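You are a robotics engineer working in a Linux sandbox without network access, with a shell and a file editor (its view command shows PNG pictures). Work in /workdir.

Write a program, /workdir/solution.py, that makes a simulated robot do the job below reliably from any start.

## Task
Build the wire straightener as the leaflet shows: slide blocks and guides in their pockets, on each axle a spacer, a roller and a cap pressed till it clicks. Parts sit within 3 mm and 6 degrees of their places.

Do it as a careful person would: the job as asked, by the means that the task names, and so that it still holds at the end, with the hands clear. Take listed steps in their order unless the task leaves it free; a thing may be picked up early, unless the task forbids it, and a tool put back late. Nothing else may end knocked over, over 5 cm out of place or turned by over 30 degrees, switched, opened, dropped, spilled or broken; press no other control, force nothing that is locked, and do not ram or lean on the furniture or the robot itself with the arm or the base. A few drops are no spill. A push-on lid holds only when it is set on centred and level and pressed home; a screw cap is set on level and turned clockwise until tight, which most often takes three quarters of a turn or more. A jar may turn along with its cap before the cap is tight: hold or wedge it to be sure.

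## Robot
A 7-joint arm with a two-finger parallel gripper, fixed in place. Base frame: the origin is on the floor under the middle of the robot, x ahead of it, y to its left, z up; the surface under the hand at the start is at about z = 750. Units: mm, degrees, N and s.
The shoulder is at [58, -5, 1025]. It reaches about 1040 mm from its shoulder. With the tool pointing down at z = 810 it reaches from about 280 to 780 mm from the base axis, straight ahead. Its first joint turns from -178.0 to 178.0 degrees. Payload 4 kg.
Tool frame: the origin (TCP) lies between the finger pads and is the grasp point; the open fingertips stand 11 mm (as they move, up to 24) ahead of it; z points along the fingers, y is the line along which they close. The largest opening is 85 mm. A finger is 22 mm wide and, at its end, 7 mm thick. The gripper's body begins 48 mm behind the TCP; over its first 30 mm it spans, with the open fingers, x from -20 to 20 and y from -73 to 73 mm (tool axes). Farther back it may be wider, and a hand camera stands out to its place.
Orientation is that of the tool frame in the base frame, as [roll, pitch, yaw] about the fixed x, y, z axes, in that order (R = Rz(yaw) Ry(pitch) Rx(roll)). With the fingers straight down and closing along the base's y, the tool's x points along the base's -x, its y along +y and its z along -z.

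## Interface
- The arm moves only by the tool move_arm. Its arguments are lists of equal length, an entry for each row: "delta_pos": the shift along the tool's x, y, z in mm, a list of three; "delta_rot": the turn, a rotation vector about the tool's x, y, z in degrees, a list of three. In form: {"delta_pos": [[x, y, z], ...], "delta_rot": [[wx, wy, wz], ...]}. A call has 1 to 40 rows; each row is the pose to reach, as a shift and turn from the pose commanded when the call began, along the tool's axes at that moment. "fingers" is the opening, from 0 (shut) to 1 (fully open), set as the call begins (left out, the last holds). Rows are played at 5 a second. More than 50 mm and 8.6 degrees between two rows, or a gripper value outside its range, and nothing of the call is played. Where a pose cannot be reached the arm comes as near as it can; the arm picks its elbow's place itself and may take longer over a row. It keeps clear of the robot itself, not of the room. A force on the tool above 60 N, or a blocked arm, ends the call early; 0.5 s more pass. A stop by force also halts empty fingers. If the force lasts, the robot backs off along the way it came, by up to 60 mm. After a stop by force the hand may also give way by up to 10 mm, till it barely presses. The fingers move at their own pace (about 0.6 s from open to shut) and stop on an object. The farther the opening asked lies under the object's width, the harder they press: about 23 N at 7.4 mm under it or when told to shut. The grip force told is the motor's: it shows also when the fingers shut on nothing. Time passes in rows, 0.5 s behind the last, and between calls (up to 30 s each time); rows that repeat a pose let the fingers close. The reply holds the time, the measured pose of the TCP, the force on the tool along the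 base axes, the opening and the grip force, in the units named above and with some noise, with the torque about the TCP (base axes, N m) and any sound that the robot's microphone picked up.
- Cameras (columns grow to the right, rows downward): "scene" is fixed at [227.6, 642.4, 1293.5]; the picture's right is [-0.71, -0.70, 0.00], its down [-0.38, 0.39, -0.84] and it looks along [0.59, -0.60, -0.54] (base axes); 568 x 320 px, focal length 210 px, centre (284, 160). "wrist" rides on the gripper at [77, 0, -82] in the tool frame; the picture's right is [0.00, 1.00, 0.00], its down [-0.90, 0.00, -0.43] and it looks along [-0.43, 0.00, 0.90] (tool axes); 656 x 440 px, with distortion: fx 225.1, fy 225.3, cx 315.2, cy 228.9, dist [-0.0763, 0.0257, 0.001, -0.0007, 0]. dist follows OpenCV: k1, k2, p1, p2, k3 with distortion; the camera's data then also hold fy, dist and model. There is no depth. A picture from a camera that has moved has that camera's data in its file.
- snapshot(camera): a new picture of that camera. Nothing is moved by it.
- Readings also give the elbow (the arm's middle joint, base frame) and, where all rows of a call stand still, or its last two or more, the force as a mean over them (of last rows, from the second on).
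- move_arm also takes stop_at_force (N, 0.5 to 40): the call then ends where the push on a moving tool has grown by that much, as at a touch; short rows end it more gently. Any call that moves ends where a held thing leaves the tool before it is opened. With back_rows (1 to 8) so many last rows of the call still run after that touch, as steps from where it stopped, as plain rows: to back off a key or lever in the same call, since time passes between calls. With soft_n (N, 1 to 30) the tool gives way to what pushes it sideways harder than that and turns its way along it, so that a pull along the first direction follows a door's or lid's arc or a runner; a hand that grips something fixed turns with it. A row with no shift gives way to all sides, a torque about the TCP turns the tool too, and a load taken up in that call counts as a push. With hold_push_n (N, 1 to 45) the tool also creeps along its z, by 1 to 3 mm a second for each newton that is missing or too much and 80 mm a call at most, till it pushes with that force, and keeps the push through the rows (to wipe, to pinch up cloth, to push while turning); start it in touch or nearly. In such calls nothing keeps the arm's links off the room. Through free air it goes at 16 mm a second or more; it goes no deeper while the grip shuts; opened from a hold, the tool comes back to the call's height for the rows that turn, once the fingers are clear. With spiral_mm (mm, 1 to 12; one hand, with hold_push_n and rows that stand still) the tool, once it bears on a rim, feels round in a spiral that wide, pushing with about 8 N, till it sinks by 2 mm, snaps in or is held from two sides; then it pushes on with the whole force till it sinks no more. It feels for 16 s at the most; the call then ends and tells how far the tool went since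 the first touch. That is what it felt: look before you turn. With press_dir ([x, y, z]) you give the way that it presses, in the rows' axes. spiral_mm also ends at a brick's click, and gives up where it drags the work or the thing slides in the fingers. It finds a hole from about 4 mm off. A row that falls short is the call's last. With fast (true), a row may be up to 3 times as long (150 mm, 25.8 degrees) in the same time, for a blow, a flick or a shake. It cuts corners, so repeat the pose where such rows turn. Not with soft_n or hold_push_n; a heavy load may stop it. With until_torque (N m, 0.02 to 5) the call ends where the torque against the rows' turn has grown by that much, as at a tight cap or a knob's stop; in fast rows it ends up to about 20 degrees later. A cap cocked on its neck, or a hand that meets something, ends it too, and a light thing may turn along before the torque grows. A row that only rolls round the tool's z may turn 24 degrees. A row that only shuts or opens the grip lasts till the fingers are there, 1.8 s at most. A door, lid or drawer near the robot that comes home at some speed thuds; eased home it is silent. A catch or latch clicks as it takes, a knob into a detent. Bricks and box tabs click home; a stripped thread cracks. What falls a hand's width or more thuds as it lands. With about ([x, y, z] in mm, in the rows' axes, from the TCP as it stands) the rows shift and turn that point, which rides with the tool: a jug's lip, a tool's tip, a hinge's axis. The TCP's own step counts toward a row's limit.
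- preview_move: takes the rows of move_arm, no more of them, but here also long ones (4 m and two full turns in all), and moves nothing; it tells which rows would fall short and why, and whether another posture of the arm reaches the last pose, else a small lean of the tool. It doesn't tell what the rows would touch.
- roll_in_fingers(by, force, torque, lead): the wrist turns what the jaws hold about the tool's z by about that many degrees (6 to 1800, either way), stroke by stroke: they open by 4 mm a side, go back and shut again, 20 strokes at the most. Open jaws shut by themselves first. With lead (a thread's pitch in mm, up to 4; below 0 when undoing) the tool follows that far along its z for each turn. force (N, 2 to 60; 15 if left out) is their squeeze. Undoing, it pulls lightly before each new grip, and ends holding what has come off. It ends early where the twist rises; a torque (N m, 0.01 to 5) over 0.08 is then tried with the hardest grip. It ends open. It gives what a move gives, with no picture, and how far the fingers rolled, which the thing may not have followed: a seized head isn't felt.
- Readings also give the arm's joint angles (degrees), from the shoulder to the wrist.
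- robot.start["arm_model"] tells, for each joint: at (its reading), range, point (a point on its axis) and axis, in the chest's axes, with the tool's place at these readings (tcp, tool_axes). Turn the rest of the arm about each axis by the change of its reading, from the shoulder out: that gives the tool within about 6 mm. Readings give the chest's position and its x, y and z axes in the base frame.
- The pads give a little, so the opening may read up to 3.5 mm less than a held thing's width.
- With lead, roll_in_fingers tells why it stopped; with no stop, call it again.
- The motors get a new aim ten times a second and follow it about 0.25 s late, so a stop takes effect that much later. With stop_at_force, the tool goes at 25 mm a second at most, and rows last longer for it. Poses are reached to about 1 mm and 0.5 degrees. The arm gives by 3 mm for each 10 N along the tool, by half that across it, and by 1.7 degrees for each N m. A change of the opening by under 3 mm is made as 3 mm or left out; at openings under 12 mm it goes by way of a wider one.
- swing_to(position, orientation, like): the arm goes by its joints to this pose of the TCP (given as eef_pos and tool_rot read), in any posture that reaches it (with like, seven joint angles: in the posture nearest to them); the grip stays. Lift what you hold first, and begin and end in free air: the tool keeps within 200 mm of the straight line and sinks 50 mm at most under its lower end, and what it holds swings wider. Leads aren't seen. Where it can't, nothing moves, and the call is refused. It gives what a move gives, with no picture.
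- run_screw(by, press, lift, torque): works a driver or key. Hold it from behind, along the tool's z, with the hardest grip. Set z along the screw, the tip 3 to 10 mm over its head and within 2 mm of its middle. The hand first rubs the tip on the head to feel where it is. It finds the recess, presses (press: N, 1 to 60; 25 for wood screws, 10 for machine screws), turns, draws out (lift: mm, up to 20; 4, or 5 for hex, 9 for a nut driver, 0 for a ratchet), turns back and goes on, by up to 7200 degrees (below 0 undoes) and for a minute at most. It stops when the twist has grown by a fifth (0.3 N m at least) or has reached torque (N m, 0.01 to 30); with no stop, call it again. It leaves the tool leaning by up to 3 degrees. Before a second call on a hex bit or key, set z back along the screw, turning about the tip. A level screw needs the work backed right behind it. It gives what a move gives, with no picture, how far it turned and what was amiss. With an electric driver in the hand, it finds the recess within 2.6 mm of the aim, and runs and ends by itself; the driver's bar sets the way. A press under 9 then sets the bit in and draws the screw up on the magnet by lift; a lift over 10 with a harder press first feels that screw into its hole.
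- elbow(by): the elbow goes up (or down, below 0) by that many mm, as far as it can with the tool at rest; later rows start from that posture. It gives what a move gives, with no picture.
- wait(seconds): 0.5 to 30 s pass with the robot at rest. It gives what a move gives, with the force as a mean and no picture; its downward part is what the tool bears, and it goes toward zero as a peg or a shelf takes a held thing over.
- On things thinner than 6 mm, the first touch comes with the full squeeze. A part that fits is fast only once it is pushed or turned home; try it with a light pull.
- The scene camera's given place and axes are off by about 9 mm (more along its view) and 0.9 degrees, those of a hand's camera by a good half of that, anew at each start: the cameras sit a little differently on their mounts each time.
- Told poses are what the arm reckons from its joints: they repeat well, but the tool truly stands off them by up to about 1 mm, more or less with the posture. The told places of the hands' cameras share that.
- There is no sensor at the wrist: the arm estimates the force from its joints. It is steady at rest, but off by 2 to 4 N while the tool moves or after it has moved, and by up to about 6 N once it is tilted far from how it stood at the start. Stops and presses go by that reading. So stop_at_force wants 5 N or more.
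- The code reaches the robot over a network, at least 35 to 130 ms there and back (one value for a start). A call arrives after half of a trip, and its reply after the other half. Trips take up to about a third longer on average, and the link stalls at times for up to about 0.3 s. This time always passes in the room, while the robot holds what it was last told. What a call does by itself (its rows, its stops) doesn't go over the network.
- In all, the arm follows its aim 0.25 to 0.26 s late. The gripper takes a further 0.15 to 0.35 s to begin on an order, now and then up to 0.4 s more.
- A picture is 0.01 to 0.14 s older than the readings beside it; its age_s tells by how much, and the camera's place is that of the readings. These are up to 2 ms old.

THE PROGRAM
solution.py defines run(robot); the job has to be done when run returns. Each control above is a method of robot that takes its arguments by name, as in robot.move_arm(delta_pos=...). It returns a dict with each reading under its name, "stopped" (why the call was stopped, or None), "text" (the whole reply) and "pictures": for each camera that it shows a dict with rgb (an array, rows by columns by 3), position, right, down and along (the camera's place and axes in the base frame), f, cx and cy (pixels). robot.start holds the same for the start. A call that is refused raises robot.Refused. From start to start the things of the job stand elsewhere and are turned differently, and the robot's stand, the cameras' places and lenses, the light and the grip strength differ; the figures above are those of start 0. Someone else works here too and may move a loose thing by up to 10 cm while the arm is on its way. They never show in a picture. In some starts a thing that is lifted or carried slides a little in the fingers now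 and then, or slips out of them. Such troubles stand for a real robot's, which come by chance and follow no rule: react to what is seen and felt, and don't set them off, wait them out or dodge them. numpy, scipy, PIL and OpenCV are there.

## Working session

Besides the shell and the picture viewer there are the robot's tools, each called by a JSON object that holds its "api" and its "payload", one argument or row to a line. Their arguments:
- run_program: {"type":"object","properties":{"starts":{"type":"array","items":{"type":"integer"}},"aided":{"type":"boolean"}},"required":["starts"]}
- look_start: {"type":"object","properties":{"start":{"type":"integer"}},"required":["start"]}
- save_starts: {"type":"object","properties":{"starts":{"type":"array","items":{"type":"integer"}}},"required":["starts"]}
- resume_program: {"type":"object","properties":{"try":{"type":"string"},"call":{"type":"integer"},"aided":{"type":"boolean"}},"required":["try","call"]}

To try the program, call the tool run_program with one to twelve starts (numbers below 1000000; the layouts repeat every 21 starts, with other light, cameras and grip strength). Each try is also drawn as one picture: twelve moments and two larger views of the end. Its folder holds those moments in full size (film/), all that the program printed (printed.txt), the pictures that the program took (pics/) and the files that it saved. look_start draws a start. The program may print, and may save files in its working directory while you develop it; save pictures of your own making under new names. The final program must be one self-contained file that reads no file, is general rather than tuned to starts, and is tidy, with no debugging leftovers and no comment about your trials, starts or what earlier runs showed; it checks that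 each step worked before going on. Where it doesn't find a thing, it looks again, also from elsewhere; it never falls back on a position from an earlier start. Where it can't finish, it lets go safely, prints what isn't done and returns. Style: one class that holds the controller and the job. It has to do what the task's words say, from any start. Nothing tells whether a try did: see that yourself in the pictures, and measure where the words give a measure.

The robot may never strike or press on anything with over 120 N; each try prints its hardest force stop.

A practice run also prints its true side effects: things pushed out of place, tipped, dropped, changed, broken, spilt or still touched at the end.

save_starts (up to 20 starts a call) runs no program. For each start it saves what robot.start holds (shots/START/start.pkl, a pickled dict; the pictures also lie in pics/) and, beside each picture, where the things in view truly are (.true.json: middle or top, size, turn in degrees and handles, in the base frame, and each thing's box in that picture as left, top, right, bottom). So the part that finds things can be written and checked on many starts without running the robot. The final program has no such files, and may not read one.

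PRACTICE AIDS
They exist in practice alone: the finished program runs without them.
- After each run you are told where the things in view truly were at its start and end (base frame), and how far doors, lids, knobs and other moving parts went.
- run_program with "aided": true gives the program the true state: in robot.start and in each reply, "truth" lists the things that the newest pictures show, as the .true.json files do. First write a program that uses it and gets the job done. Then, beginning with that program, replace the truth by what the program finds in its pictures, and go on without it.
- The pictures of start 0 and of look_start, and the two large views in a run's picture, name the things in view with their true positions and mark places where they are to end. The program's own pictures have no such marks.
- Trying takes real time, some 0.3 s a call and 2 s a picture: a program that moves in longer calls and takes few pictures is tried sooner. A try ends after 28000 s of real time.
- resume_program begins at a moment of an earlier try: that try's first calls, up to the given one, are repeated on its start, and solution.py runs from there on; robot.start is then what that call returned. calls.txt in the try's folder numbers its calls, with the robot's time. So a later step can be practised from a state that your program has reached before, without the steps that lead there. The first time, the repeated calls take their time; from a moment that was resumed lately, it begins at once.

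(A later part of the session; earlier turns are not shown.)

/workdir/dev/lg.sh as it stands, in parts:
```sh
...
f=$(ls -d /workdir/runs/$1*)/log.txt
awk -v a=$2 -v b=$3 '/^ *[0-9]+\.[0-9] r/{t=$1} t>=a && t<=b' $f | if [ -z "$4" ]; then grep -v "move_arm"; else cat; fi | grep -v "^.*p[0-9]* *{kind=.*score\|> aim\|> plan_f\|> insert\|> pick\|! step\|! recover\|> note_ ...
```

```bash
cd /workdir; grep "^ *[0-9.]* r.* ! \|< feel_home False\|> survey\|> search\|examine\|plan_staging {\|fit roller n1" runs/015_start134/log.txt | grep -v "! step\|! insert.*swing\|p[0-9]* *{kind" | sed 's/examined=[A-Za-z]*//; s/  */ /g' | cut -c1-170 | sed -n '1,60p'; for r in 015_start143 015_start140; do grep -B7 "grip on the" runs/$r/log.txt | head -8 | cut -c1-260; done
```

```text
 0.0 r0 #0 p0 > survey 
 80.8 r68 #49 p19 < feel_home False
 301.3 r259 #184 p46 fit roller n1 d[-0.3 0.3 0. ] r[-0. 0. 0.1] m0.12
 313.6 r270 #191 p47 fit roller n1 d[-1.2 -0.9 -0.1] r[-0. 0. 0.] m0.90
 313.6 r270 #191 p47 fit roller n1 d[3. 1.5 0.3] r[-0. 0.1 0. ] m0.26
 313.6 r270 #191 p47 fit roller n1 d[1.6 1. 0.2] r[-0. 0. 0.] m0.26
 313.6 r270 #191 p47 fit roller n1 d[0.2 0.5 0.1] r[-0. 0. 0.] m0.27
 313.6 r270 #191 p47 fit roller n1 d[-1.1 -0. -0.1] r[-0. 0. 0.] m0.26
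 313.6 r270 #191 p47 fit roller n1 d[-2.6 -0.5 -0.2] r[-0. 0.1 0. ] m0.26
 313.6 r270 #191 p47 fit roller n1 d[-3.9 -1. -0.3] r[-0. 0. -0.] m0.26
 313.6 r270 #191 p47 fit roller n1 d[1.9 0.6 0.2] r[-0. 0. -0.] m0.85
 313.6 r270 #191 p47 fit roller n1 d[1. 0.2 0.1] r[-0. 0.1 0. ] m0.86
 323.5 r280 #197 p48 fit roller n1 d[0.8 0.7 0. ] r[-0. 0. 0.1] m0.06
 328.1 r283 #200 p49 fit roller n1 d[-0.2 0. -0.1] r[0. 0. 0.] m0.16
 340.6 r294 #208 p50 fit roller n1 d[-0.4 0. -0. ] r[ 0. -0. 0.] m0.90
 340.6 r294 #208 p50 fit roller n1 d[3.8 0.9 0.3] r[ 0. -0.1 -0. ] m0.30
 340.6 r294 #208 p50 fit roller n1 d[2.3 0.7 0.2] r[ 0. -0. -0.] m0.28
 340.6 r294 #208 p50 fit roller n1 d[0.9 0.4 0.1] r[ 0. -0. -0.] m0.28
 340.6 r294 #208 p50 fit roller n1 d[-0.6 0.2 -0.1] r[ 0. -0. -0.] m0.28
 340.6 r294 #208 p50 fit roller n1 d[-2. -0.1 -0.2] r[ 0. -0.1 -0. ] m0.28
 340.6 r294 #208 p50 fit roller n1 d[-3.5 -0.3 -0.4] r[-0. -0. -0.] m0.28
 340.6 r294 #208 p50 fit roller n1 d[-3.5 0.1 -0.4] r[ 0. -0.1 -0. ] m0.65
 340.6 r294 #208 p50 fit roller n1 d[1.5 1.1 0.2] r[-0. 0.1 0. ] m0.83
 351.6 r309 #215 p51 fit roller n1 d[-0.1 0.3 -0. ] r[0. 0. 0.] m0.08
 357.9 r314 #219 p52 fit roller n1 d[0.6 0.3 0. ] r[-0. -0. 0.1] m0.16
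 371.8 r325 #227 p53 fit roller n1 d[ 3.7 -0.1 1. ] r[ 0. 0.1 -0. ] m0.23
 371.8 r325 #227 p53 fit roller n1 d[ 2.3 -0.1 0.6] r[ 0. 0.1 -0. ] m0.20
 371.8 r325 #227 p53 fit roller n1 d[ 0.9 -0.1 0.3] r[ 0. 0.1 -0. ] m0.21
 371.8 r325 #227 p53 fit roller n1 d[-0.6 -0.1 -0.1] r[ 0. 0.1 -0. ] m0.21
 371.8 r325 #227 p53 fit roller n1 d[-2. -0.1 -0.5] r[ 0. 0.1 -0. ] m0.21
 371.8 r325 #227 p53 fit roller n1 d[-3.4 -0.2 -0.9] r[0. 0.1 0. ] m0.21
 371.8 r325 #227 p53 fit roller n1 d[-0.1 -0.5 -0. ] r[-0. 0. 0.] m0.88
 371.8 r325 #227 p53 fit roller n1 d[1.7 0.1 0.5] r[ 0. 0. -0.] m0.77
 371.8 r325 #227 p53 fit roller n1 d[0.3 0.5 0.1] r[-0. 0. -0.] m0.81
 382.5 r337 #234 p54 fit roller n1 d[0.3 0.3 0.2] r[0. 0. 0.] m0.09
 389.0 r341 #238 p55 fit roller n1 d[ 1.8 -0.7 0.2] r[-0. -0. 0.] m0.10
 404.5 r356 #248 p56 fit roller n1 d[-0.7 -0.4 -0.3] r[ 0. -0. -0.] m0.90
 404.5 r356 #248 p56 fit roller n1 d[0.2 2.1 1.5] r[-0. -0. -0.] m0.87
 404.5 r356 #248 p56 fit roller n1 d[-0.3 3. 2.2] r[-0. 0. 0.] m0.30
 404.5 r356 #248 p56 fit roller n1 d[-0.3 1.8 1.3] r[-0. 0. 0.] m0.30
 404.5 r356 #248 p56 fit roller n1 d[-0.3 0.5 0.4] r[0. 0. 0.] m0.30
 404.5 r356 #248 p56 fit roller n1 d[-0.3 -0.7 -0.4] r[0. 0. 0.] m0.29
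 404.5 r356 #248 p56 fit roller n1 d[-0.3 -1.9 -1.3] r[0. 0. 0.] m0.29
 404.5 r356 #248 p56 fit roller n1 d[-0.3 -3.1 -2.1] r[0. 0. 0.] m0.29
 404.5 r356 #248 p56 fit roller n1 d[0.5 0.9 0.6] r[-0. 0. -0.] m0.94
 424.6 r385 #259 p57 fit roller n1 d[ 1.7 -0. 0.3] r[-0. -0. 0.] m0.14
 424.6 r385 #259 p57 > examine [{kind=roller pose=<[550.6 418. 767.4] z[ 6 70 71] yaw171> score=-0.24 tilt=28 misfit=0.42 sure=True}]
 445.8 r400 #269 p61 > search [[550.6 418. 767.4]]
 463.9 r412 #279 p65 fit roller n1 d[ 0.9 -0.2 0. ] r[-0. 0. -0.1] m0.64
 463.9 r412 #279 p65 ! pick: the roller isn't where it was
 466.3 r413 #280 p65 > search [[608.9 447.1 758. ]]
 482.8 r425 #287 p68 > examine [{kind=roller pose=<[609.1 447.6 758.1] z[ 0 0 100] yaw83> score=0.11 tilt=0 misfit=0.23 sure=True}]
 493.0 r432 #292 p70 < examine {kind=roller pose=<[609.1 446.8 758.1] z[ 0 0 100] yaw93> score=0.26 tilt=0 misfit=0.14 sure=True}
 498.6 r436 #295 p71 fit roller n1 d[1.1 0.3 0. ] r[ 0. 0. -0.1] m0.65
 498.6 r436 #295 p71 ! pick: the roller isn't where it was
 500.9 r438 #296 p71 > search [[609.1 446.8 758.1]]
 518.9 r449 #305 p74 > examine [{kind=roller pose=<[608.8 447.6 758.2] z[ 0 0 100] yaw85> score=0.08 tilt=0 misfit=0.25 sure=True}]
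 529.2 r456 #310 p76 < examine {kind=roller pose=<[609.1 446.8 758.1] z[ 0 0 100] yaw95> score=0.26 tilt=0 misfit=0.14 sure=True}
 534.7 r460 #313 p77 fit roller n1 d[ 1.1 0.3 -0. ] r[ 0. -0. -0.1] m0.75
 534.7 r460 #313 p77 ! pick: the roller isn't where it was
 282.7 r237 #162 p42   fit spacer n1 d[-0.  -0.5 -0.1] r[ 0.  0. -0.] m0.27
        #163 move_arm [-1.7 -1.  25.6] {'stop_at_force': 10} -> [614.1 -38.  808.1] F[ 2.  -1.5  0. ] w31.6  
        #164 move_arm [-1.5  0.4 19.5] {'stop_at_force': 8} -> [614.5 -37.9 788.4] F[ 1.8 -1.7 -0.7] w31.6  
        #165 move_arm [-0.1  0.7 -0.2] {'stop_at_force': 8} -> [614.3 -38.8 789.6] F[ 1.7 -1.4 -1. ] w31.6  
        #166 move_arm [-0.4 -0.2  1. ] {'stop_at_force': 8} -> [613.4 -38.7 788. ] F[ 1.6 -1.4 -0.7] w31.6  
        #167 move_arm [0. 0. 0.] {'fingers': 0.0} -> [613.4 -38.7 788. ] F[ 1.6 -1.3 -0.7] w0.0  
        #168 move_arm [0. 0. 0.] {'fingers': 0.3764705882352941} -> [613.4 -38.7 788. ] F[ 1.6 -1.3 -0.7] w32.0  
 292.3 r243 #168 p42   ! pick: the grip on the spacer is wrong
 155.8 r138 #91 p30  > pick 
        #92 move_arm [0. 0. 0.] {'fingers': 0.3764705882352941} -> [688.5 210.8 888.6] F[-1.2  0.9 -1.4] w31.9  
 160.7 r142 #94 p31   fit spacer n1 d[ 0.4 -0.3 -0. ] r[-0. -0.  0.] m0.09
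        #95 move_arm [-4.3  0.6 24.9] {'stop_at_force': 10} -> [ 505.5 -104.6  809.7] F[-1.1 -0.9  0.1] w31.9  
        #96 move_arm [-3.  -1.  19.5] {'stop_at_force': 8} -> [ 505.9 -103.1  789.8] F[-0.4  1.4  0.1] w31.9  
        #97 move_arm [0. 0. 0.] {'fingers': 0.0} -> [ 505.9 -103.   789.8] F[-0.3  1.3  0. ] w0.0  
        #98 move_arm [0. 0. 0.] {'fingers': 0.3764705882352941} -> [ 505.9 -103.   789.8] F[-0.5  1.4 -0.1] w31.9  
 167.9 r146 #98 p31   ! pick: the grip on the spacer is wrong
```

```bash
cd /workdir; ls; wc -l src/*; cat dev/mk.sh; cat dev/lg.sh; cat dev/lib.py; ls runs | tail -20
```

```text
__pycache__
dev
pics
runs
shots
solution.py
src
start0
  124 src/0_head.py
   28 src/1_init.py
  250 src/2_arm.py
  175 src/3_camera.py
  127 src/4_shapes.py
  251 src/5_find.py
  134 src/6_plan.py
  322 src/7_job.py
 1411 total
#!/bin/bash
cd /workdir
if [ "$1" = final ]; then cat src/[0-9]_*.py > solution.py; else cat src/[0-9]_*.py dev/tail.py > solution.py; fi
python -m py_compile solution.py && wc -l solution.py
#!/bin/bash
# usage: lg.sh run from to [m]   (sim seconds; m = with moves)
f=$(ls -d /workdir/runs/$1*)/log.txt
awk -v a=$2 -v b=$3 '/^ *[0-9]+\.[0-9] r/{t=$1} t>=a && t<=b' $f | if [ -z "$4" ]; then grep -v "move_arm"; else cat; fi | grep -v "^.*p[0-9]* *{kind=.*score\|> aim\|> plan_f\|> insert\|> pick\|! step\|! recover\|> note_s" | sed 's/ r[0-9]* #/ #/; s/stop_at_force/sf/; s/move_arm //; s/ examined=[A-Za-z]*//; s/ filled=False//; s/ presses=0//; s/^ *//; s/  */ /g; s/stopped in row.*force on the tool.*/STOP/' | cut -c1-${W:-190}
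import sys, glob, pickle, numpy as np, cv2
from types import SimpleNamespace
def build(extra=''):
    src=''.join(open(f).read() for f in sorted(glob.glob('/workdir/src/[0-9]_*.py')))
    src=src.replace('part = max(found','self.last = found; part = max(found')
    ns={'__name__':'sol'}; exec(compile(src+extra,'/workdir/solution.py','exec'),ns); return SimpleNamespace(**ns),src
S,SRC=build()
RUNS={int(f.split('start')[1].split('/')[0]):f for f in sorted(glob.glob('/workdir/runs/00[78]_start*/data.pkl'))}
def load(n):
    d=pickle.load(open(RUNS[n],'rb'))
    b=S.Builder(SimpleNamespace(start=d['start']))
    V=[]
    for l in d['log']:
        b.tool,b.opening=l['tool'],l['opening']; v=b.make_view(l['pic']); v.tag=l['tag']; v.truth=l['truth']; V.append(v)
    b.board=d['board'].copy()
    return b,V,d
def loadc(n):
    b,V,d=load(n)
    M=pickle.load(open('/workdir/dev/mounts.pkl','rb'))
    b.mount,b.table,b.white,b.board,b.bed=M[n]; b.furniture=[S.span(b.board,(-135,85),(390,630),(-6,104))]
    b.lens=(np.linalg.inv(V[0].tool)@b.camera(V[0]))[:3,3]
    return b,V,d
def crop(b,v,p,r=40,size=200):
    c=b.project(v,np.array(p,float)); dist=np.linalg.norm(b.camera(v)[:3,3]-p); k=size/(2*r*225/dist)
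    M=np.array([[k,0,size/2-k*c[0]],[0,k,size/2-k*c[1]]])
    return cv2.warpAffine(np.clip(v.rgb,0,255).astype(np.uint8),M,(size,size),flags=cv2.INTER_CUBIC),M
def sheet(ims,cols,out):
    ims=list(ims)
    while len(ims)%cols: ims.append(ims[0]*0)
    cv2.imwrite(out,np.vstack([np.hstack(ims[i:i+cols]) for i in range(0,len(ims),cols)])[...,::-1])
def draw(b,v,name,pose,r=40,size=240,hiders=(),at=None):
    im,M=crop(b,v,pose[:3,3] if at is None else at,r,size); im=im.copy()
    a,ac,off,clear,px=b.edges(v,name,pose,2,list(hiders)+b.fingers_in(v))
    for p,q,c in zip(b.project(v,a),b.project(v,a+ac*off[:,None]),clear):
        p=M@np.r_[p,1]; q=M@np.r_[q,1]
        if c>.3: cv2.line(im,tuple(p.round().astype(int)),tuple(q.round().astype(int)),(255,0,255),1)
        cv2.circle(im,tuple(p.round().astype(int)),1,(0,255,0) if c>.5 else (255,0,0),-1)
    return im
def kind_of(t):
    k=[k for k in S.KINDS if k in t['name']]; return k[0] if k else None
def centre_of(p):
    return p.pose[:3,3]+(p.pose[:3,2]*15.5 if p.kind=='block' else 0)
def err(p,t,off):
    c=np.array(t['centre'])+off
    if p.kind=='block':
        d=min((p.pose[:3,3]+s*15.5*p.pose[:3,2]-c for s in(1,-1)),key=np.linalg.norm)
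    else: d=p.pose[:3,3]-c
    tilt=S.angle(p.pose[:3,2],S.Z); tilt=min(tilt,180-tilt); tt=min(t['tilt'],180-t['tilt'])
    dy=0
    if not S.KINDS[p.kind].round and not t['tilt']: dy=(np.degrees(np.arctan2(p.pose[1,1],p.pose[0,1]))-t['yaw']+90)%180-90
    return d,tilt-tt,dy
class Fake:
    """kinematic stand-in: swing_to/move_arm go exactly where asked"""
    class Refused(Exception): pass
    def __init__(s,start): s.start=start; s.log=[]; s.r={k:start[k] for k in ('eef_pos','tool_rot','joint angles','grip_width','wrist_force')}; s.r['stopped']=None
    def swing_to(s,position,orientation,like):
        s.log.append(np.abs(np.array(like)-s.r['joint angles']).max()); s.r.update({'eef_pos':position,'tool_rot':orientation,'joint angles':like}); return s.r
def runview(run,k):
    """builder in the state at picture k of a run, the view, and the truth"""
    d=glob.glob(f'/workdir/runs/{run:03d}_*' if isinstance(run,int) else f'/workdir/runs/{run}*')[0]
    v,state,truth=pickle.load(open(f'{d}/view{k:03d}.pkl','rb'))
    b=S.Builder.__new__(S.Builder); vars(b).update(state); b.shapes=b.make_shapes(); b.hand_points={}; b.grip_lists={}
    return b,v,truth
np.set_printoptions(suppress=True,precision=2,linewidth=200)
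008_start12
008_start13
008_start14
008_start15
008_start17
008_start2
008_start3
008_start6
008_start7
008_start8
009_start4
010_start4
011_start15
011_start2
011_start7
012_start2
012_start7
015_start134
015_start140
015_start143
```

```bash
cd /workdir; cat src/0_head.py src/1_init.py src/2_arm.py src/3_camera.py
```

```text
"""Builds the wire straightener: slide blocks, spacers, rollers, caps and guides, in the leaflet's order.

The hand camera is first calibrated on the markings of the kit board. The board, the bed and the parts are then found
by fitting their shapes to its pictures. Parts that are tipped over or hard to reach are stood up on a free spot first.
Poses are 4 x 4 matrices in the base frame; units are mm, degrees and N.
"""
from itertools import combinations, product
from types import SimpleNamespace

import cv2
import numpy as np
from scipy.optimize import least_squares
from scipy.spatial import ConvexHull
from scipy.spatial.transform import Rotation

X, Y, Z = np.eye(3)
inv, norm = np.linalg.inv, np.linalg.norm

MOST_MISSES, MOST_TRIES, MOST_PRESSES, MOST_SETBACKS = 5, 12, 2, 45  # in a grip, for a slot, for a cap, in all

# The arm and the hand.
UPPER_ARM, FOREARM, HAND = 420.8, 314.4, 309.5
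SHOULDER_OFFSET, ELBOW_OFFSET = 11.8, 12.8
JOINT_LOW = np.array([-165, -118, -165, 18, -100, 8, -165])
JOINT_HIGH = np.array([165, 118, 165, 138, 100, 110, 165])
EASY_POSTURE = np.array([15, 55, 0, 60, 0, 50, 0])
SWIVELS = np.array([0, -15, 15, -30, 30, -45, 45])
FULL_OPENING = 85.0
PAD_HALF_WIDTH, PAD_LENGTH = 11, 37
LIFT = 45  # how far over a grip the hand arrives and leaves
CLEAR_HEIGHT = 150  # of the tool over the table, clear of the kit
FINGER_REACH = ([0, 17, 34, 51, 68, 85], [23.9, 24.1, 23.1, 20.6, 16.6, 10.7])  # opening, tips ahead of the TCP

# The kit. A part's origin is the middle of its body and its z is its axis; the bed's origin is under its middle.
BOARD_SIZE = (350, 660, 12)
BED_SIZE = (90, 260, 14)
AXLE_RADIUS, AXLE_TOP, BOSS_TOP, POCKET_RIM = 4, 63, 32, 22
FIXED_AXLES = [(14, 66), (14, 0), (14, -66)]
BLOCK_POCKETS = [(-14, 33), (-14, -33)]
GUIDE_POCKETS = [(0, 112), (0, -112)]
CARTON_HEIGHT = 110
SURVEY_ROW = (-350, -180, 0, 170, 320)  # where the camera looks, along the board
FREE_BEHIND = 35  # behind the board, up to the shelf and the leaflet
WOOD = np.array([0.405, 0.333, 0.262])  # the board's shares of red, green and blue in white light
RING_RADII = (6.8, 10.2)  # the dark seal in a roller's face
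EYELET_HEIGHT = 11.5  # above a guide's middle
# seat: height in the bed; entry: depth of its way in; rights: a tilt from which it still settles upright
KINDS = {
    "block": SimpleNamespace(size=(32, 26, 18), round=False, bevel=0.5, colour="blue", seat=23.0, entry=8, rights=20),
    "spacer": SimpleNamespace(size=(18, 18, 10), round=True, bevel=0.8, colour="yellow", seat=37.0, entry=31, rights=30),
    "roller": SimpleNamespace(size=(32, 32, 12), round=True, bevel=0.5, colour="dark", seat=48.0, entry=21, rights=35),
    "cap": SimpleNamespace(size=(16, 16, 13), round=True, bevel=1.0, colour="red", seat=60.5, entry=9, rights=24),
    "guide": SimpleNamespace(size=(22, 16, 45), round=False, bevel=0.5, colour="yellow", seat=36.5, entry=8, rights=0),
}


def shift(at):
    """The pose (or poses) of a plain translation."""
    at = np.asarray(at, float)
    pose = np.tile(np.eye(4), at.shape[:-1] + (1, 1))
    pose[..., :3, 3] = at
    return pose


def turn(axis, degrees=1.0):
    """The pose (or poses) of a plain rotation."""
    vector = np.asarray(degrees, float)[..., None] * axis
    pose = shift(0 * vector)
    pose[..., :3, :3] = Rotation.from_rotvec(vector.reshape(-1, 3), degrees=True).as_matrix().reshape(
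        vector.shape + (3,))
    return pose


def carry(pose, points):
    """Points given in a pose's own axes, in the axes that the pose is given in."""
    return points @ np.swapaxes(pose[..., :3, :3], -1, -2) + pose[..., None, :3, 3]


def unit(vectors):
    return vectors / np.maximum(norm(vectors, axis=-1, keepdims=True), 1e-9)


def angle(a, b):
    return np.degrees(np.arccos(np.clip(np.sum(unit(a) * unit(b), -1), -1, 1)))


def grid(*axes):
    """Every combination of the values, a row each."""
    return np.stack(np.meshgrid(*axes, indexing="ij"), -1).reshape(-1, len(axes)).astype(float)


def circle(radius, z, count=24):
    turns = np.arange(count) * 2 * np.pi / count
    return np.c_[radius * np.cos(turns), radius * np.sin(turns), np.full(count, z)]


def ramp(values, zero, one):
    return np.clip((values - zero) / (one - zero), 0, 1)


def leeway(axis, along, across):
    """The weights that let a vector stray this far along an axis and across it."""
    share = np.outer(unit(axis), unit(axis))
    return share / along ** 2 + (np.eye(3) - share) / across ** 2


def solid(pose, size, cylinder=False):
    return SimpleNamespace(pose=pose, half=np.asarray(size, float) / 2, cylinder=cylinder)


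def span(pose, x, y, z):
    """The box that fills these ranges of a pose's axes."""
    return solid(pose @ shift(np.mean([x, y, z], 1)), np.ptp([x, y, z], axis=1))


# How far a fitted shape may shift (mm) and turn (degrees) from its first guess.
RESTING = leeway(Z, 0.5, 20), leeway(Z, 40, 0.3)
NEARBY = leeway(Z, 0.5, 3), leeway(Z, 3, 0.3)
LEANING = leeway(Z, 0.4, 20), leeway(Z, 40, 40)
FREE = leeway(Z, 20, 20), leeway(Z, 40, 40)
# Where a part is aimed, from its slot as seen, after each further miss.
AIM_OFFSETS = np.vstack([0 * Z, 0 * Z, circle(1.4, 0, 6)[[0, 3, 1, 4, 2, 5]], 0 * Z, circle(2.8, 0, 8)])


class Builder:
    """The controller and the job."""

    def __init__(self, robot):
        self.robot = robot
        self.clicked = False
        self.lag = 0.0  # how far the tool is kept above the pose that the arm aims for
        self.off_centre = 0.0  # where the fingers meet, along the tool's y
        self.note(robot.start)
        points = robot.start["arm_model"]["point"]
        self.shoulder = np.add(robot.start["chest position"], [points[0][0], points[0][1], points[1][2]])
        self.mount = np.eye(4)  # the camera's true pose in its told one
        self.lens = (inv(self.tool) @ self.make_view(robot.start["pictures"]["wrist"]).told)[:3, 3]
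        self.white = np.ones(3)  # the gains that take out the camera's colour cast
        self.shapes = self.make_shapes()
        self.hand_points, self.grip_lists = {}, {}
        self.random = np.random.default_rng(0)
        self.table = 750.0
        self.board = self.bed = self.held = None
        self.oriented = False  # whether the camera's place, the board and the bed are known
        self.focus = self.target = None  # the place where a part is being fetched, and the slot that is being filled
        self.stage = "block"  # the kind of part that is being fitted
        self.furniture, self.loose, self.troubles = [], [], []
        axles = FIXED_AXLES + BLOCK_POCKETS
        self.slots = [SimpleNamespace(kind=kind, at=np.array(at, float), filled=False, tries=0, misses=0, presses=0)
                      for kind, places in zip(KINDS, (BLOCK_POCKETS, axles, axles, axles, GUIDE_POCKETS))
                      for at in places]

    # ---------------------------------------------------------------- the arm

    def note(self, reply):
        """Takes over the readings of a reply."""
        self.tool = shift(reply["eef_pos"])
        self.tool[:3, :3] = Rotation.from_euler("xyz", reply["tool_rot"], degrees=True).as_matrix()
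        self.joints = np.array(reply["joint angles"], float)
        self.opening = reply["grip_width"]
        self.force = np.array(reply["wrist_force"], float)
        self.clicked |= any(sound in str(reply.get("heard")) for sound in ("snap", "click"))
        return reply

    def move(self, goal, step=35.0, rest=1, **options):
        """Moves the tool straight to a pose; tells whether it got there without a stop."""
        delta = inv(self.tool) @ goal
        way, twist = delta[:3, 3], Rotation.from_matrix(delta[:3, :3]).as_rotvec(degrees=True)
        rows = min(int(max(norm(way) / step, norm(twist) / 6)) + 1, 40 - rest)
        share = np.minimum(np.arange(1, rows + rest + 1) / rows, 1)[:, None]
        reply = self.robot.move_arm(delta_pos=(share * way).tolist(), delta_rot=(share * twist).tolist(), **options)
        stopped = self.note(reply)["stopped"]
        self.lag = 0.0 if stopped else self.lag + self.tool[2, 3] - goal[2, 3]
        return not stopped

    def settle(self, goal, **options):
        """Moves to a pose and takes out what the joints' friction leaves over."""
        for slack in (0.6, 0.8, 1.0):
            if not self.move(goal, **options):
                return False
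            if norm(self.tool[:2, 3] - goal[:2, 3]) < slack and abs(self.tool[2, 3] - goal[2, 3]) < slack:
                break
        return True

    def fingers(self, opening):
        still = [[0.0, 0.0, 0.0]] * 4
        self.note(self.robot.move_arm(delta_pos=still, delta_rot=still,
                                      fingers=float(np.clip(opening / FULL_OPENING, 0, 1))))

    def postures(self, tools):
        """Joint angles (pose, posture, joint) for tool poses, and each posture's strain: inf where it's out of range."""
        wrist = (tools[:, :3, 3] - HAND * tools[:, :3, 2] - self.shoulder)[:, None]
        far, out = norm(wrist, axis=-1, keepdims=True), unit(wrist)
        up = unit(Z - out[..., 2:] * out)
        along = np.minimum((UPPER_ARM ** 2 - FOREARM ** 2 + far ** 2) / (2 * far), UPPER_ARM)
        swivel = np.radians(SWIVELS)[:, None]
        elbow = along * out + np.sqrt(UPPER_ARM ** 2 - along ** 2) * (
            np.cos(swivel) * up + np.sin(swivel) * np.cross(up, out))

        def aim(vector):
            return np.degrees(np.arctan2(vector[..., 1], vector[..., 0])), angle(vector, Z)

        q1, q2 = aim(elbow)
        link = (turn(Z, q1) @ turn(Y, q2))[..., :3, :3]
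        q3, q4 = aim(np.einsum("nkij,nki->nkj", link, wrist - elbow))
        link = link @ (turn(Z, q3) @ turn(Y, q4))[..., :3, :3]
        hand = np.swapaxes(link, -1, -2) @ tools[:, None, :3, :3]
        q5, q6 = aim(hand[..., :, 2])
        q7 = np.degrees(np.arctan2(hand[..., 2, 1], hand[..., 2, 0]))
        joints = np.stack([q1, q2, -q3, q4, -q5, q6, q7], -1)
        room = np.minimum(joints - JOINT_LOW, JOINT_HIGH - joints)
        strain = np.sum(np.maximum(1 - room / 14, 0) ** 2, -1) + 0.5 * (SWIVELS / 45) ** 2 + 0.3 * (q5 / 90) ** 2
        return joints, np.where(room.min(-1) > 0, strain, np.inf)

    def best_postures(self, tools, near, lift=0):
        """For each tool pose, the easiest posture at `lift` above it that can also go down to it, and its cost."""
        joints, strain = self.postures(shift(lift * Z) @ tools)
        if lift:
            low, low_strain = self.postures(tools)
            strain = np.where(abs(low - joints).max(-1) < 45, np.maximum(strain, low_strain), np.inf)
        cost = strain + abs(joints - near).max(-1) / 200
        rows, best = np.arange(len(tools)), cost.argmin(1)
        return joints[rows, best], cost[rows, best]

    def forward(self, joints):
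        """The tool poses at these joint angles."""
        q = joints.T
        return (shift(self.shoulder) @ turn(Z, q[0]) @ turn(Y, q[1]) @ shift([0, -SHOULDER_OFFSET, UPPER_ARM])
                @ turn(Z, -q[2]) @ turn(Y, q[3]) @ shift([0, ELBOW_OFFSET, FOREARM]) @ turn(Z, -q[4])
                @ turn(Y, q[5]) @ turn(Z, 180 - q[6]) @ shift(HAND * Z))

    def clearance(self, tools, solids):
        """How far the hand and its load stay from the solids at each of these tool poses."""
        gaps = self.hand_gaps(tools, self.opening, solids)
        if self.held:
            gaps = np.minimum(gaps, self.gaps(carry(tools @ self.held.grip, self.corners(self.held.kind)), solids))
        return gaps

    def swing_is_clear(self, start, end, solids):
        """Whether the joints' way between two (pose, joints) stations is clear, and no tighter than at its ends."""
        turns = abs(end[1] - start[1])
        share = np.linspace(0, 1, 8 + int(turns[:4].max() + turns.max() / 6))[:, None]
        tools = self.forward(start[1] + share * (end[1] - start[1]))
        line = start[0][:3, 3] + share * (end[0][:3, 3] - start[0][:3, 3])
        tools[:, :3, 3] += (1 - share) * (line[0] - tools[0, :3, 3]) + share * (line[-1] - tools[-1, :3, 3])
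        gaps = self.clearance(tools, solids)
        wanted = np.min([gaps[k] - 1 + 0.1 * norm(tools[:, :3, 3] - line[k], axis=1) for k in (0, -1)], 0)
        return ((gaps > np.minimum(wanted, 12)).all() and norm(tools[:, :3, 3] - line, axis=1).max() < 160
                and tools[:, 2, 3].min() > line[:, 2].min() - 35)

    def travel(self, goal, joints):
        """Swings to a pose in the given posture, by way of higher and nearer stations where the direct way is barred.

        Tells whether there was a way.
        """
        def raised(pose, near, by):
            inward = unit((self.shoulder - pose[:3, 3]) * [1, 1, 0])
            poses = shift(by * Z + np.outer([0, 0.5, 1, 1.5], by * inward)) @ pose
            found, costs = self.best_postures(poses, near)
            costs[self.clearance(poses, solids) < 15] = np.inf
            best = np.argmin(costs + ([0, 0.1, 0.2, 0.3] if by < 50 else [0.3, 0.15, 0, 0.1]))
            return [(poses[best], found[best])] if np.isfinite(costs[best]) else []

        def routes():
            start, end = (self.tool, self.joints), (goal, joints)
            yield [start, end]
            halfway = (start[1] + end[1]) / 2
            for by in (20, 45, 80, 130, 180):
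                first, last = raised(*start, by), raised(*end, by)
                middle = raised(self.forward(halfway[None])[0], halfway, by)
                for stations in (first, last, middle, first + last, first + middle + last):
                    if stations:
                        yield [start, *stations, end]

        solids = self.obstacles()
        for route in routes():
            if all(self.swing_is_clear(a, b, solids) for a, b in zip(route, route[1:])) and self.swing(*route[1]):
                return all(self.swing(*station) for station in route[2:])
        return False

    def swing(self, pose, joints):
        """Goes by the joints to a pose; tells whether the arm found a way."""
        turned = Rotation.from_matrix(pose[:3, :3]).as_euler("xyz", degrees=True)
        try:
            reply = self.robot.swing_to(position=pose[:3, 3].tolist(), orientation=turned.tolist(), like=joints.tolist())
        except self.robot.Refused:
            return False
        self.lag = 0.0
        if self.note(reply)["stopped"]:
            raise RuntimeError(f"a swing was cut short: {reply['stopped']}")
        return True

    @staticmethod
    def facing(yaw, tilt):
        """The tool pointing down, with its tip tilted away from the camera's side, and turned about the vertical."""
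        return turn(Z, yaw) @ turn(Y, 180 - np.asarray(tilt))

    # ---------------------------------------------------------------- room for the hand

    @staticmethod
    def hand_solids(opening):
        """The hand in its own axes: pads, finger links, knuckles and body, then wrist and cameras."""
        half, tip, own = opening / 2, np.interp(opening, *FINGER_REACH), np.eye(4)
        boxes = []
< truncated lines 305-318 >
...1.9)) for half in box.half))
                sides = np.sum(abs(ticks) == 1, 1)
                keep = (sides > 1) & (ticks[:, 2] > 0) if tips_only else sides > 0
                points.append(carry(box.pose, ticks[keep] * box.half))
            self.hand_points[key] = np.vstack(points)
        return self.gaps(carry(tools, self.hand_points[key]), solids)

    @staticmethod
    def gaps(clouds, solids, beyond=20.0):
        """The least distance of each point cloud from the solids (below 0 inside), as far as `beyond`."""
        points = np.ascontiguousarray(clouds.reshape(-1, 3).T)
        least = np.full(points.shape[1], float(beyond))
        low, high = points.min(1, initial=np.inf), points.max(1, initial=-np.inf)
        for body in solids:
            middle, extent = body.pose[:3, 3], abs(body.pose[:3, :3]) @ body.half + beyond
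            if (low > middle + extent).any() or (high < middle - extent).any():
                continue
            near = np.flatnonzero(points[2] < middle[2] + extent[2])
            for axis in (1, 0):
                near = near[abs(points[axis, near] - middle[axis]) < extent[axis]]
            local = abs(body.pose[:3, :3].T @ (points[:, near] - middle[:, None]))
            if body.cylinder:
                local[0], local[1] = np.hypot(local[0], local[1]), 0
            over = local - body.half[:, None]
            least[near] = np.minimum(least[near], norm(np.maximum(over, 0), axis=0) + np.minimum(over.max(0), 0))
        return least.reshape(clouds.shape[:-1]).min(-1)

    @staticmethod
    def part_solids(kind, pose):
        spec = KINDS[kind]
        solids = [solid(pose, spec.size, spec.round)]
        if kind == "block":
            length = AXLE_TOP - BOSS_TOP
            solids.append(solid(pose @ shift((spec.size[2] + length) / 2 * Z), (2 * AXLE_RADIUS,) * 2 + (length,), True))
        return solids

    def corners(self, kind):
        """Points on the outside of a part, in its own axes."""
        points = self.shapes[kind].vertices
        return np.vstack([points, (AXLE_TOP - KINDS[kind].seat) * Z]) if kind == "block" else points

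    def slabs(self):
        """The board and the bed's plate, as far as they have been found."""
        return [solid(pose @ shift(height * Z), size) for pose, height, size in
                ((self.board, 0, BOARD_SIZE), (self.bed, BED_SIZE[2] / 2, BED_SIZE)) if pose is not None]

    def bed_fittings(self):
        """The cleats that hold the bed, and its bosses, axles and pocket rims."""
        if self.bed is None:
            return []
        solids = []
        for side in (-1, 1):
            solids += [span(self.bed, (46 * side, 55 * side), (-32, 32), (0, 6.5)),
                       span(self.bed, (-22, 22), (131 * side, 140 * side), (0, 6.5))]
        for x, y in FIXED_AXLES:
            solids += [solid(self.bed @ shift([x, y, top / 2]), (across, across, top), True)
                       for across, top in ((20, BOSS_TOP), (2 * AXLE_RADIUS, AXLE_TOP))]
        for kind, pockets in (("block", BLOCK_POCKETS), ("guide", GUIDE_POCKETS)):
            long, wide = np.array(KINDS[kind].size[:2]) / 2 + 4
            for pocket, side in product(pockets, (-1, 1)):
                at = self.bed @ shift([*pocket, 0])
                solids += [span(at, (side * long, side * (long - 3.5)), (-wide, wide), (0, POCKET_RIM)),
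                           span(at, (-long, long), (side * wide, side * (wide - 3.5)), (0, POCKET_RIM))]
        return solids

    def fixtures(self):
        table = span(np.eye(4), (0, 1500), (-1500, 1500), (0, self.table))
        return [table] + self.furniture + self.slabs() + self.bed_fittings()

    def fitted_bodies(self, but=None):
        return [body for slot in self.slots if slot.filled and slot is not but and self.bed is not None
                for body in self.part_solids(slot.kind, self.seat(slot))]

    def part_bodies(self, but=None):
        """The loose and the fitted parts, leaving out one loose part or one slot's part."""
        return self.fitted_bodies(but) + [body for part in self.loose if part is not but
                                          for body in self.part_solids(part.kind, part.pose)]

    def obstacles(self, but=None):
        return self.fixtures() + self.part_bodies(but)

    def seat(self, slot):
        """The pose of a part in this slot."""
        return self.bed @ shift([*slot.at, KINDS[slot.kind].seat])

    # ---------------------------------------------------------------- the hand camera

    def make_view(self, picture):
        told = shift(picture["position"])
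        told[:3, :3] = np.transpose([picture["right"], picture["down"], picture["along"]])
        return SimpleNamespace(
            rgb=cv2.GaussianBlur(picture["rgb"], (0, 0), 0.6), maps={}, told=told, tool=self.tool, opening=self.opening,
            focal=np.array([picture["f"], picture.get("fy", picture["f"])]),
            centre=np.array([picture["cx"], picture["cy"]]), dist=np.array(picture.get("dist", np.zeros(5)), float))

    def look(self):
        return self.make_view(self.robot.snapshot(camera="wrist")["pictures"]["wrist"])

    def look_at(self, target, way, distance, unlike=(), spin=180):
        """Takes a picture of a point from as near the wished way as can be, but not from where others were taken.

        `spin` is the wished side of the camera: 0 toward the robot, 180 away from it.
        """
        wishes = grid([-40, 0, 40], np.arange(-30, 61, 10), np.arange(0, 360, 20), [1, 1.25, 1.6])
        tools = self.facing(self.bearing(target) + wishes[:, 0], wishes[:, 1]) @ turn(Z, wishes[:, 2])
        ways = tools[:, :3, :3] @ unit(0.33 * X - Z)
        eyes = target + ways * distance * wishes[:, 3:]
        tools[:, :3, 3] = eyes - tools[:, :3, :3] @ self.lens
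        joints, costs = self.best_postures(tools, self.joints)
        costs += angle(ways, way) / 12 + abs((wishes[:, 2] - spin + 180) % 360 - 180) / 120 + 5 * (wishes[:, 3] - 1)
        for view in unlike:
            costs += np.maximum(28 - angle(ways, self.camera(view)[:3, 3] - target), 0) / 3
        costs += 5 * self.blocked(np.tile(target, (len(eyes), 1)), eyes, self.fixtures())
        order = np.argsort(costs)[:np.isfinite(costs).sum()]
        solids, tries = self.obstacles(), 0
        for i in order:
            if self.hand_gaps(tools[i:i + 1], self.opening, solids)[0] > 15:
                if self.travel(tools[i], joints[i]):
                    return self.look()
                tries += 1
                if tries == 8:
                    break
        raise RuntimeError("there is no place to look from")

    def bearing(self, point):
        """The direction of a point from the shoulder."""
        return np.degrees(np.arctan2(point[1] - self.shoulder[1], point[0] - self.shoulder[0]))

    def camera(self, view):
        return view.told @ self.mount

    def project(self, view, points):
        camera = self.camera(view)
        local = (camera[:3, :3].T @ (points - camera[:3, 3]).reshape(-1, 3).T).astype(np.float32)
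        x, y = np.clip(local[:2] / np.maximum(local[2], 1e-3), -2.5, 2.5)
        k1, k2, p1, p2, k3 = view.dist.tolist()
        r2 = x * x + y * y
        scale = 1 + r2 * (k1 + r2 * (k2 + r2 * k3))
        bent = [x * scale + 2 * p1 * x * y + p2 * (r2 + 2 * x * x), y * scale + p1 * (r2 + 2 * y * y) + 2 * p2 * x * y]
        return (np.transpose(bent) * view.focal + view.centre).reshape(np.shape(points)[:-1] + (2,))

    @staticmethod
    def sights(view, pixels):
        """The directions of pixels in the camera's own axes."""
        matrix = np.array([[view.focal[0], 0, view.centre[0]], [0, view.focal[1], view.centre[1]], Z])
        flat = cv2.undistortPoints(np.asarray(pixels, float).reshape(-1, 1, 2), matrix, view.dist).reshape(-1, 2)
        return np.c_[flat, np.ones(len(flat))]

    def layer(self, view, name):
        """The picture itself, or how well each pixel fits a class (0 to 255)."""
        if not view.maps:
            red, green, blue = cv2.split(view.rgb * self.white.astype(np.float32))
            warm, lime = (red - green) / (red + green + blue + 15), (green - blue) / (red + green + blue + 15)
            light = view.rgb.max(-1)
            around = cv2.morphologyEx(light, cv2.MORPH_CLOSE, cv2.getStructuringElement(cv2.MORPH_ELLIPSE, (15, 15)))
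            classes = dict(red=ramp(warm - 1.2 * np.maximum(lime, 0), 0.05, 0.2),
                           blue=ramp(-lime - 0.7 * warm, 0.02, 0.07),
                           yellow=ramp(lime - 0.5 * abs(warm), 0.065, 0.125),
                           grey=ramp(np.hypot(warm - 0.02, lime), 0.07, 0.03),
                           brown=ramp(warm, 0, 0.045) * ramp(lime, 0.01, 0.04),
                           dark=ramp(light / (around + 5.0), 0.88, 0.45))
            wood = np.percentile(light, 70)
            classes["steel"] = classes["grey"] * ramp(around / wood, 0.45, 0.6)
            classes["mirror"] = np.dstack([classes["steel"], ramp(warm, -0.025, 0.005)])  # steel, or not the mat's green
            classes["iron"] = np.maximum(classes["grey"], ramp(light / wood, 0.6, 0.4) * (warm > 0))
            hand = np.zeros_like(light)
            for box in self.fingers_in(view):
                pixels = self.project(view, carry(box.pose, grid(*[(-1, 0, 1)] * 3) * box.half))
                cv2.fillConvexPoly(hand, cv2.convexHull(pixels.round().astype(np.int32)), 1)
            classes["clear"] = cv2.dilate(hand, np.ones((13, 13), np.uint8)) == 0
            view.maps = {key: (255 * image).astype(np.uint8) for key, image in classes.items()}
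        return view.rgb if name == "rgb" else view.maps[name]

    def read(self, view, name, pixels):
        """A layer's values (0 to 1) at these pixels; 0 outside the picture."""
        count = pixels.size // 2
        rows = np.zeros((count // 64 + 1, 64, 2), np.float32)
        rows.reshape(-1, 2)[:count] = pixels.reshape(-1, 2)
        values = cv2.remap(self.layer(view, name), rows, None, cv2.INTER_LINEAR) / np.float32(255)
        return values.reshape(-1, *values.shape[2:])[:count].reshape(pixels.shape[:-1] + values.shape[2:])

    def sample(self, view, name, points):
        return self.read(view, name, self.project(view, points))

    @staticmethod
    def blocked(points, eyes, solids):
        """Which points have a solid (taken as a box) between them and the eye."""
        if not solids:
            return np.zeros(len(points), bool)
        poses, halves = np.array([body.pose for body in solids]), np.array([body.half for body in solids])[..., None]
        axes = np.swapaxes(poses[:, :3, :3], 1, 2)
        start = axes @ points.T - axes @ poses[:, :3, 3:]
        way = axes @ (eyes - points).T + 1e-9
        middle, spread = -start / way, halves / abs(way)
        enter, leave = (middle - spread).max(1), (middle + spread).min(1)
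        return ((enter < leave) & (leave > 0.01) & (enter < 1)).any(0)

    def fingers_in(self, view):
        """The parts of the hand that show in a view."""
        return [solid(view.tool @ box.pose, 2 * box.half) for box in self.hand_solids(view.opening)[:9]]

    @staticmethod
    def plane(pose, xs, ys):
        """A 2-d array of points in a pose's xy plane."""
        return carry(pose, grid(xs, ys, [0])).reshape(len(xs), len(ys), 3)

    def calibrate(self, views):
        """Finds the camera's true place on its mount, and the board's height, from markings seen in several views."""
        pitch, patch = 0.8, 13
        for search in (26, 5):
            points = self.plane(self.board @ shift(BOARD_SIZE[2] / 2 * Z),
                                *(np.arange(8 - size / 2, size / 2 - 8, pitch) for size in BOARD_SIZE[:2]))
            maps = []
            for view in views:
                pixels = self.project(view, points)
                flat, brown, clear = (self.read(view, name, pixels) for name in ("rgb", "brown", "clear"))
                coloured = np.max([self.read(view, name, pixels) for name in ("red", "yellow")], 0)
                wood = ((cv2.blur(brown, (9, 9)) > 0.6) & (coloured < 0.5) & (clear > 0.99)
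                        & (angle(self.camera(view)[:3, 3] - points, Z) < 55))
                bare = cv2.erode(wood.astype(np.uint8), np.ones((2 * patch + 3,) * 2), borderValue=0)
                maps.append((np.pad(flat.mean(-1), patch + search), bare))
            pairs = []
            for i, (grey, bare) in enumerate(maps):
                inner = cv2.GaussianBlur(grey, (0, 0), 1.5)[patch + search:-patch - search, patch + search:-patch - search]
                marks = cv2.goodFeaturesToTrack(inner, 50, 0.05, 12, mask=bare, blockSize=15)
                for (col, row), j in product([] if marks is None else marks[:, 0].astype(int), range(len(views))):
                    if j == i or not maps[j][1][row, col]:
                        continue
                    size = 2 * patch + 1
                    scores = cv2.matchTemplate(maps[j][0][row:, col:][:size + 2 * search, :size + 2 * search],
                                               grey[row + search:, col + search:][:size, :size], cv2.TM_CCOEFF_NORMED)
                    _, best, _, (c, r) = cv2.minMaxLoc(scores)
                    if best > 0.7 and 0 < min(c, r) and max(c, r) < 2 * search:
                        moved = [r + self.peak(*scores[r - 1:r + 2, c]), c + self.peak(*scores[r, c - 1:c + 2])]
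                        other = points[row, col] + self.board[:3, :2] @ (np.array(moved) - search) * pitch
                        pairs.append([(views[k].told, self.sights(views[k], self.project(views[k], at))[0])
                                      for k, at in ((i, points[row, col]), (j, other))])
            if len(pairs) < 100:
                return False
            told, sights = (np.array([[end[k] for end in pair] for pair in pairs]) for k in (0, 1))

            def mismatch(guess):
                cameras = told @ shift(guess[:3]) @ turn(guess[3:6])
                ways = np.einsum("npij,npj->npi", cameras[..., :3, :3], sights)
                hits = cameras[..., :2, 3] + ways[..., :2] * (guess[6] - cameras[..., 2:3, 3]) / ways[..., 2:]
                return (hits[:, 0] - hits[:, 1]).ravel()

            found = least_squares(mismatch, np.r_[np.zeros(6), self.table + BOARD_SIZE[2]], loss="soft_l1", f_scale=0.2)
            self.mount = shift(found.x[:3]) @ turn(found.x[3:6])
            self.table = found.x[6] - BOARD_SIZE[2]
            self.board[2, 3] = self.table + BOARD_SIZE[2] / 2
        self.lens = (inv(views[0].tool) @ self.camera(views[0]))[:3, 3]
        print(f"camera calibrated on {len(pairs)} matches, to {np.median(abs(found.fun)):.2f} mm")
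        return np.median(abs(found.fun)) < 0.6

    @staticmethod
    def peak(before, at, after):
        """Where the parabola through three neighbouring values peaks, from the middle one."""
        return np.clip((after - before) / np.maximum(2 * (2 * at - before - after), 1e-9), -0.5, 0.5)
```

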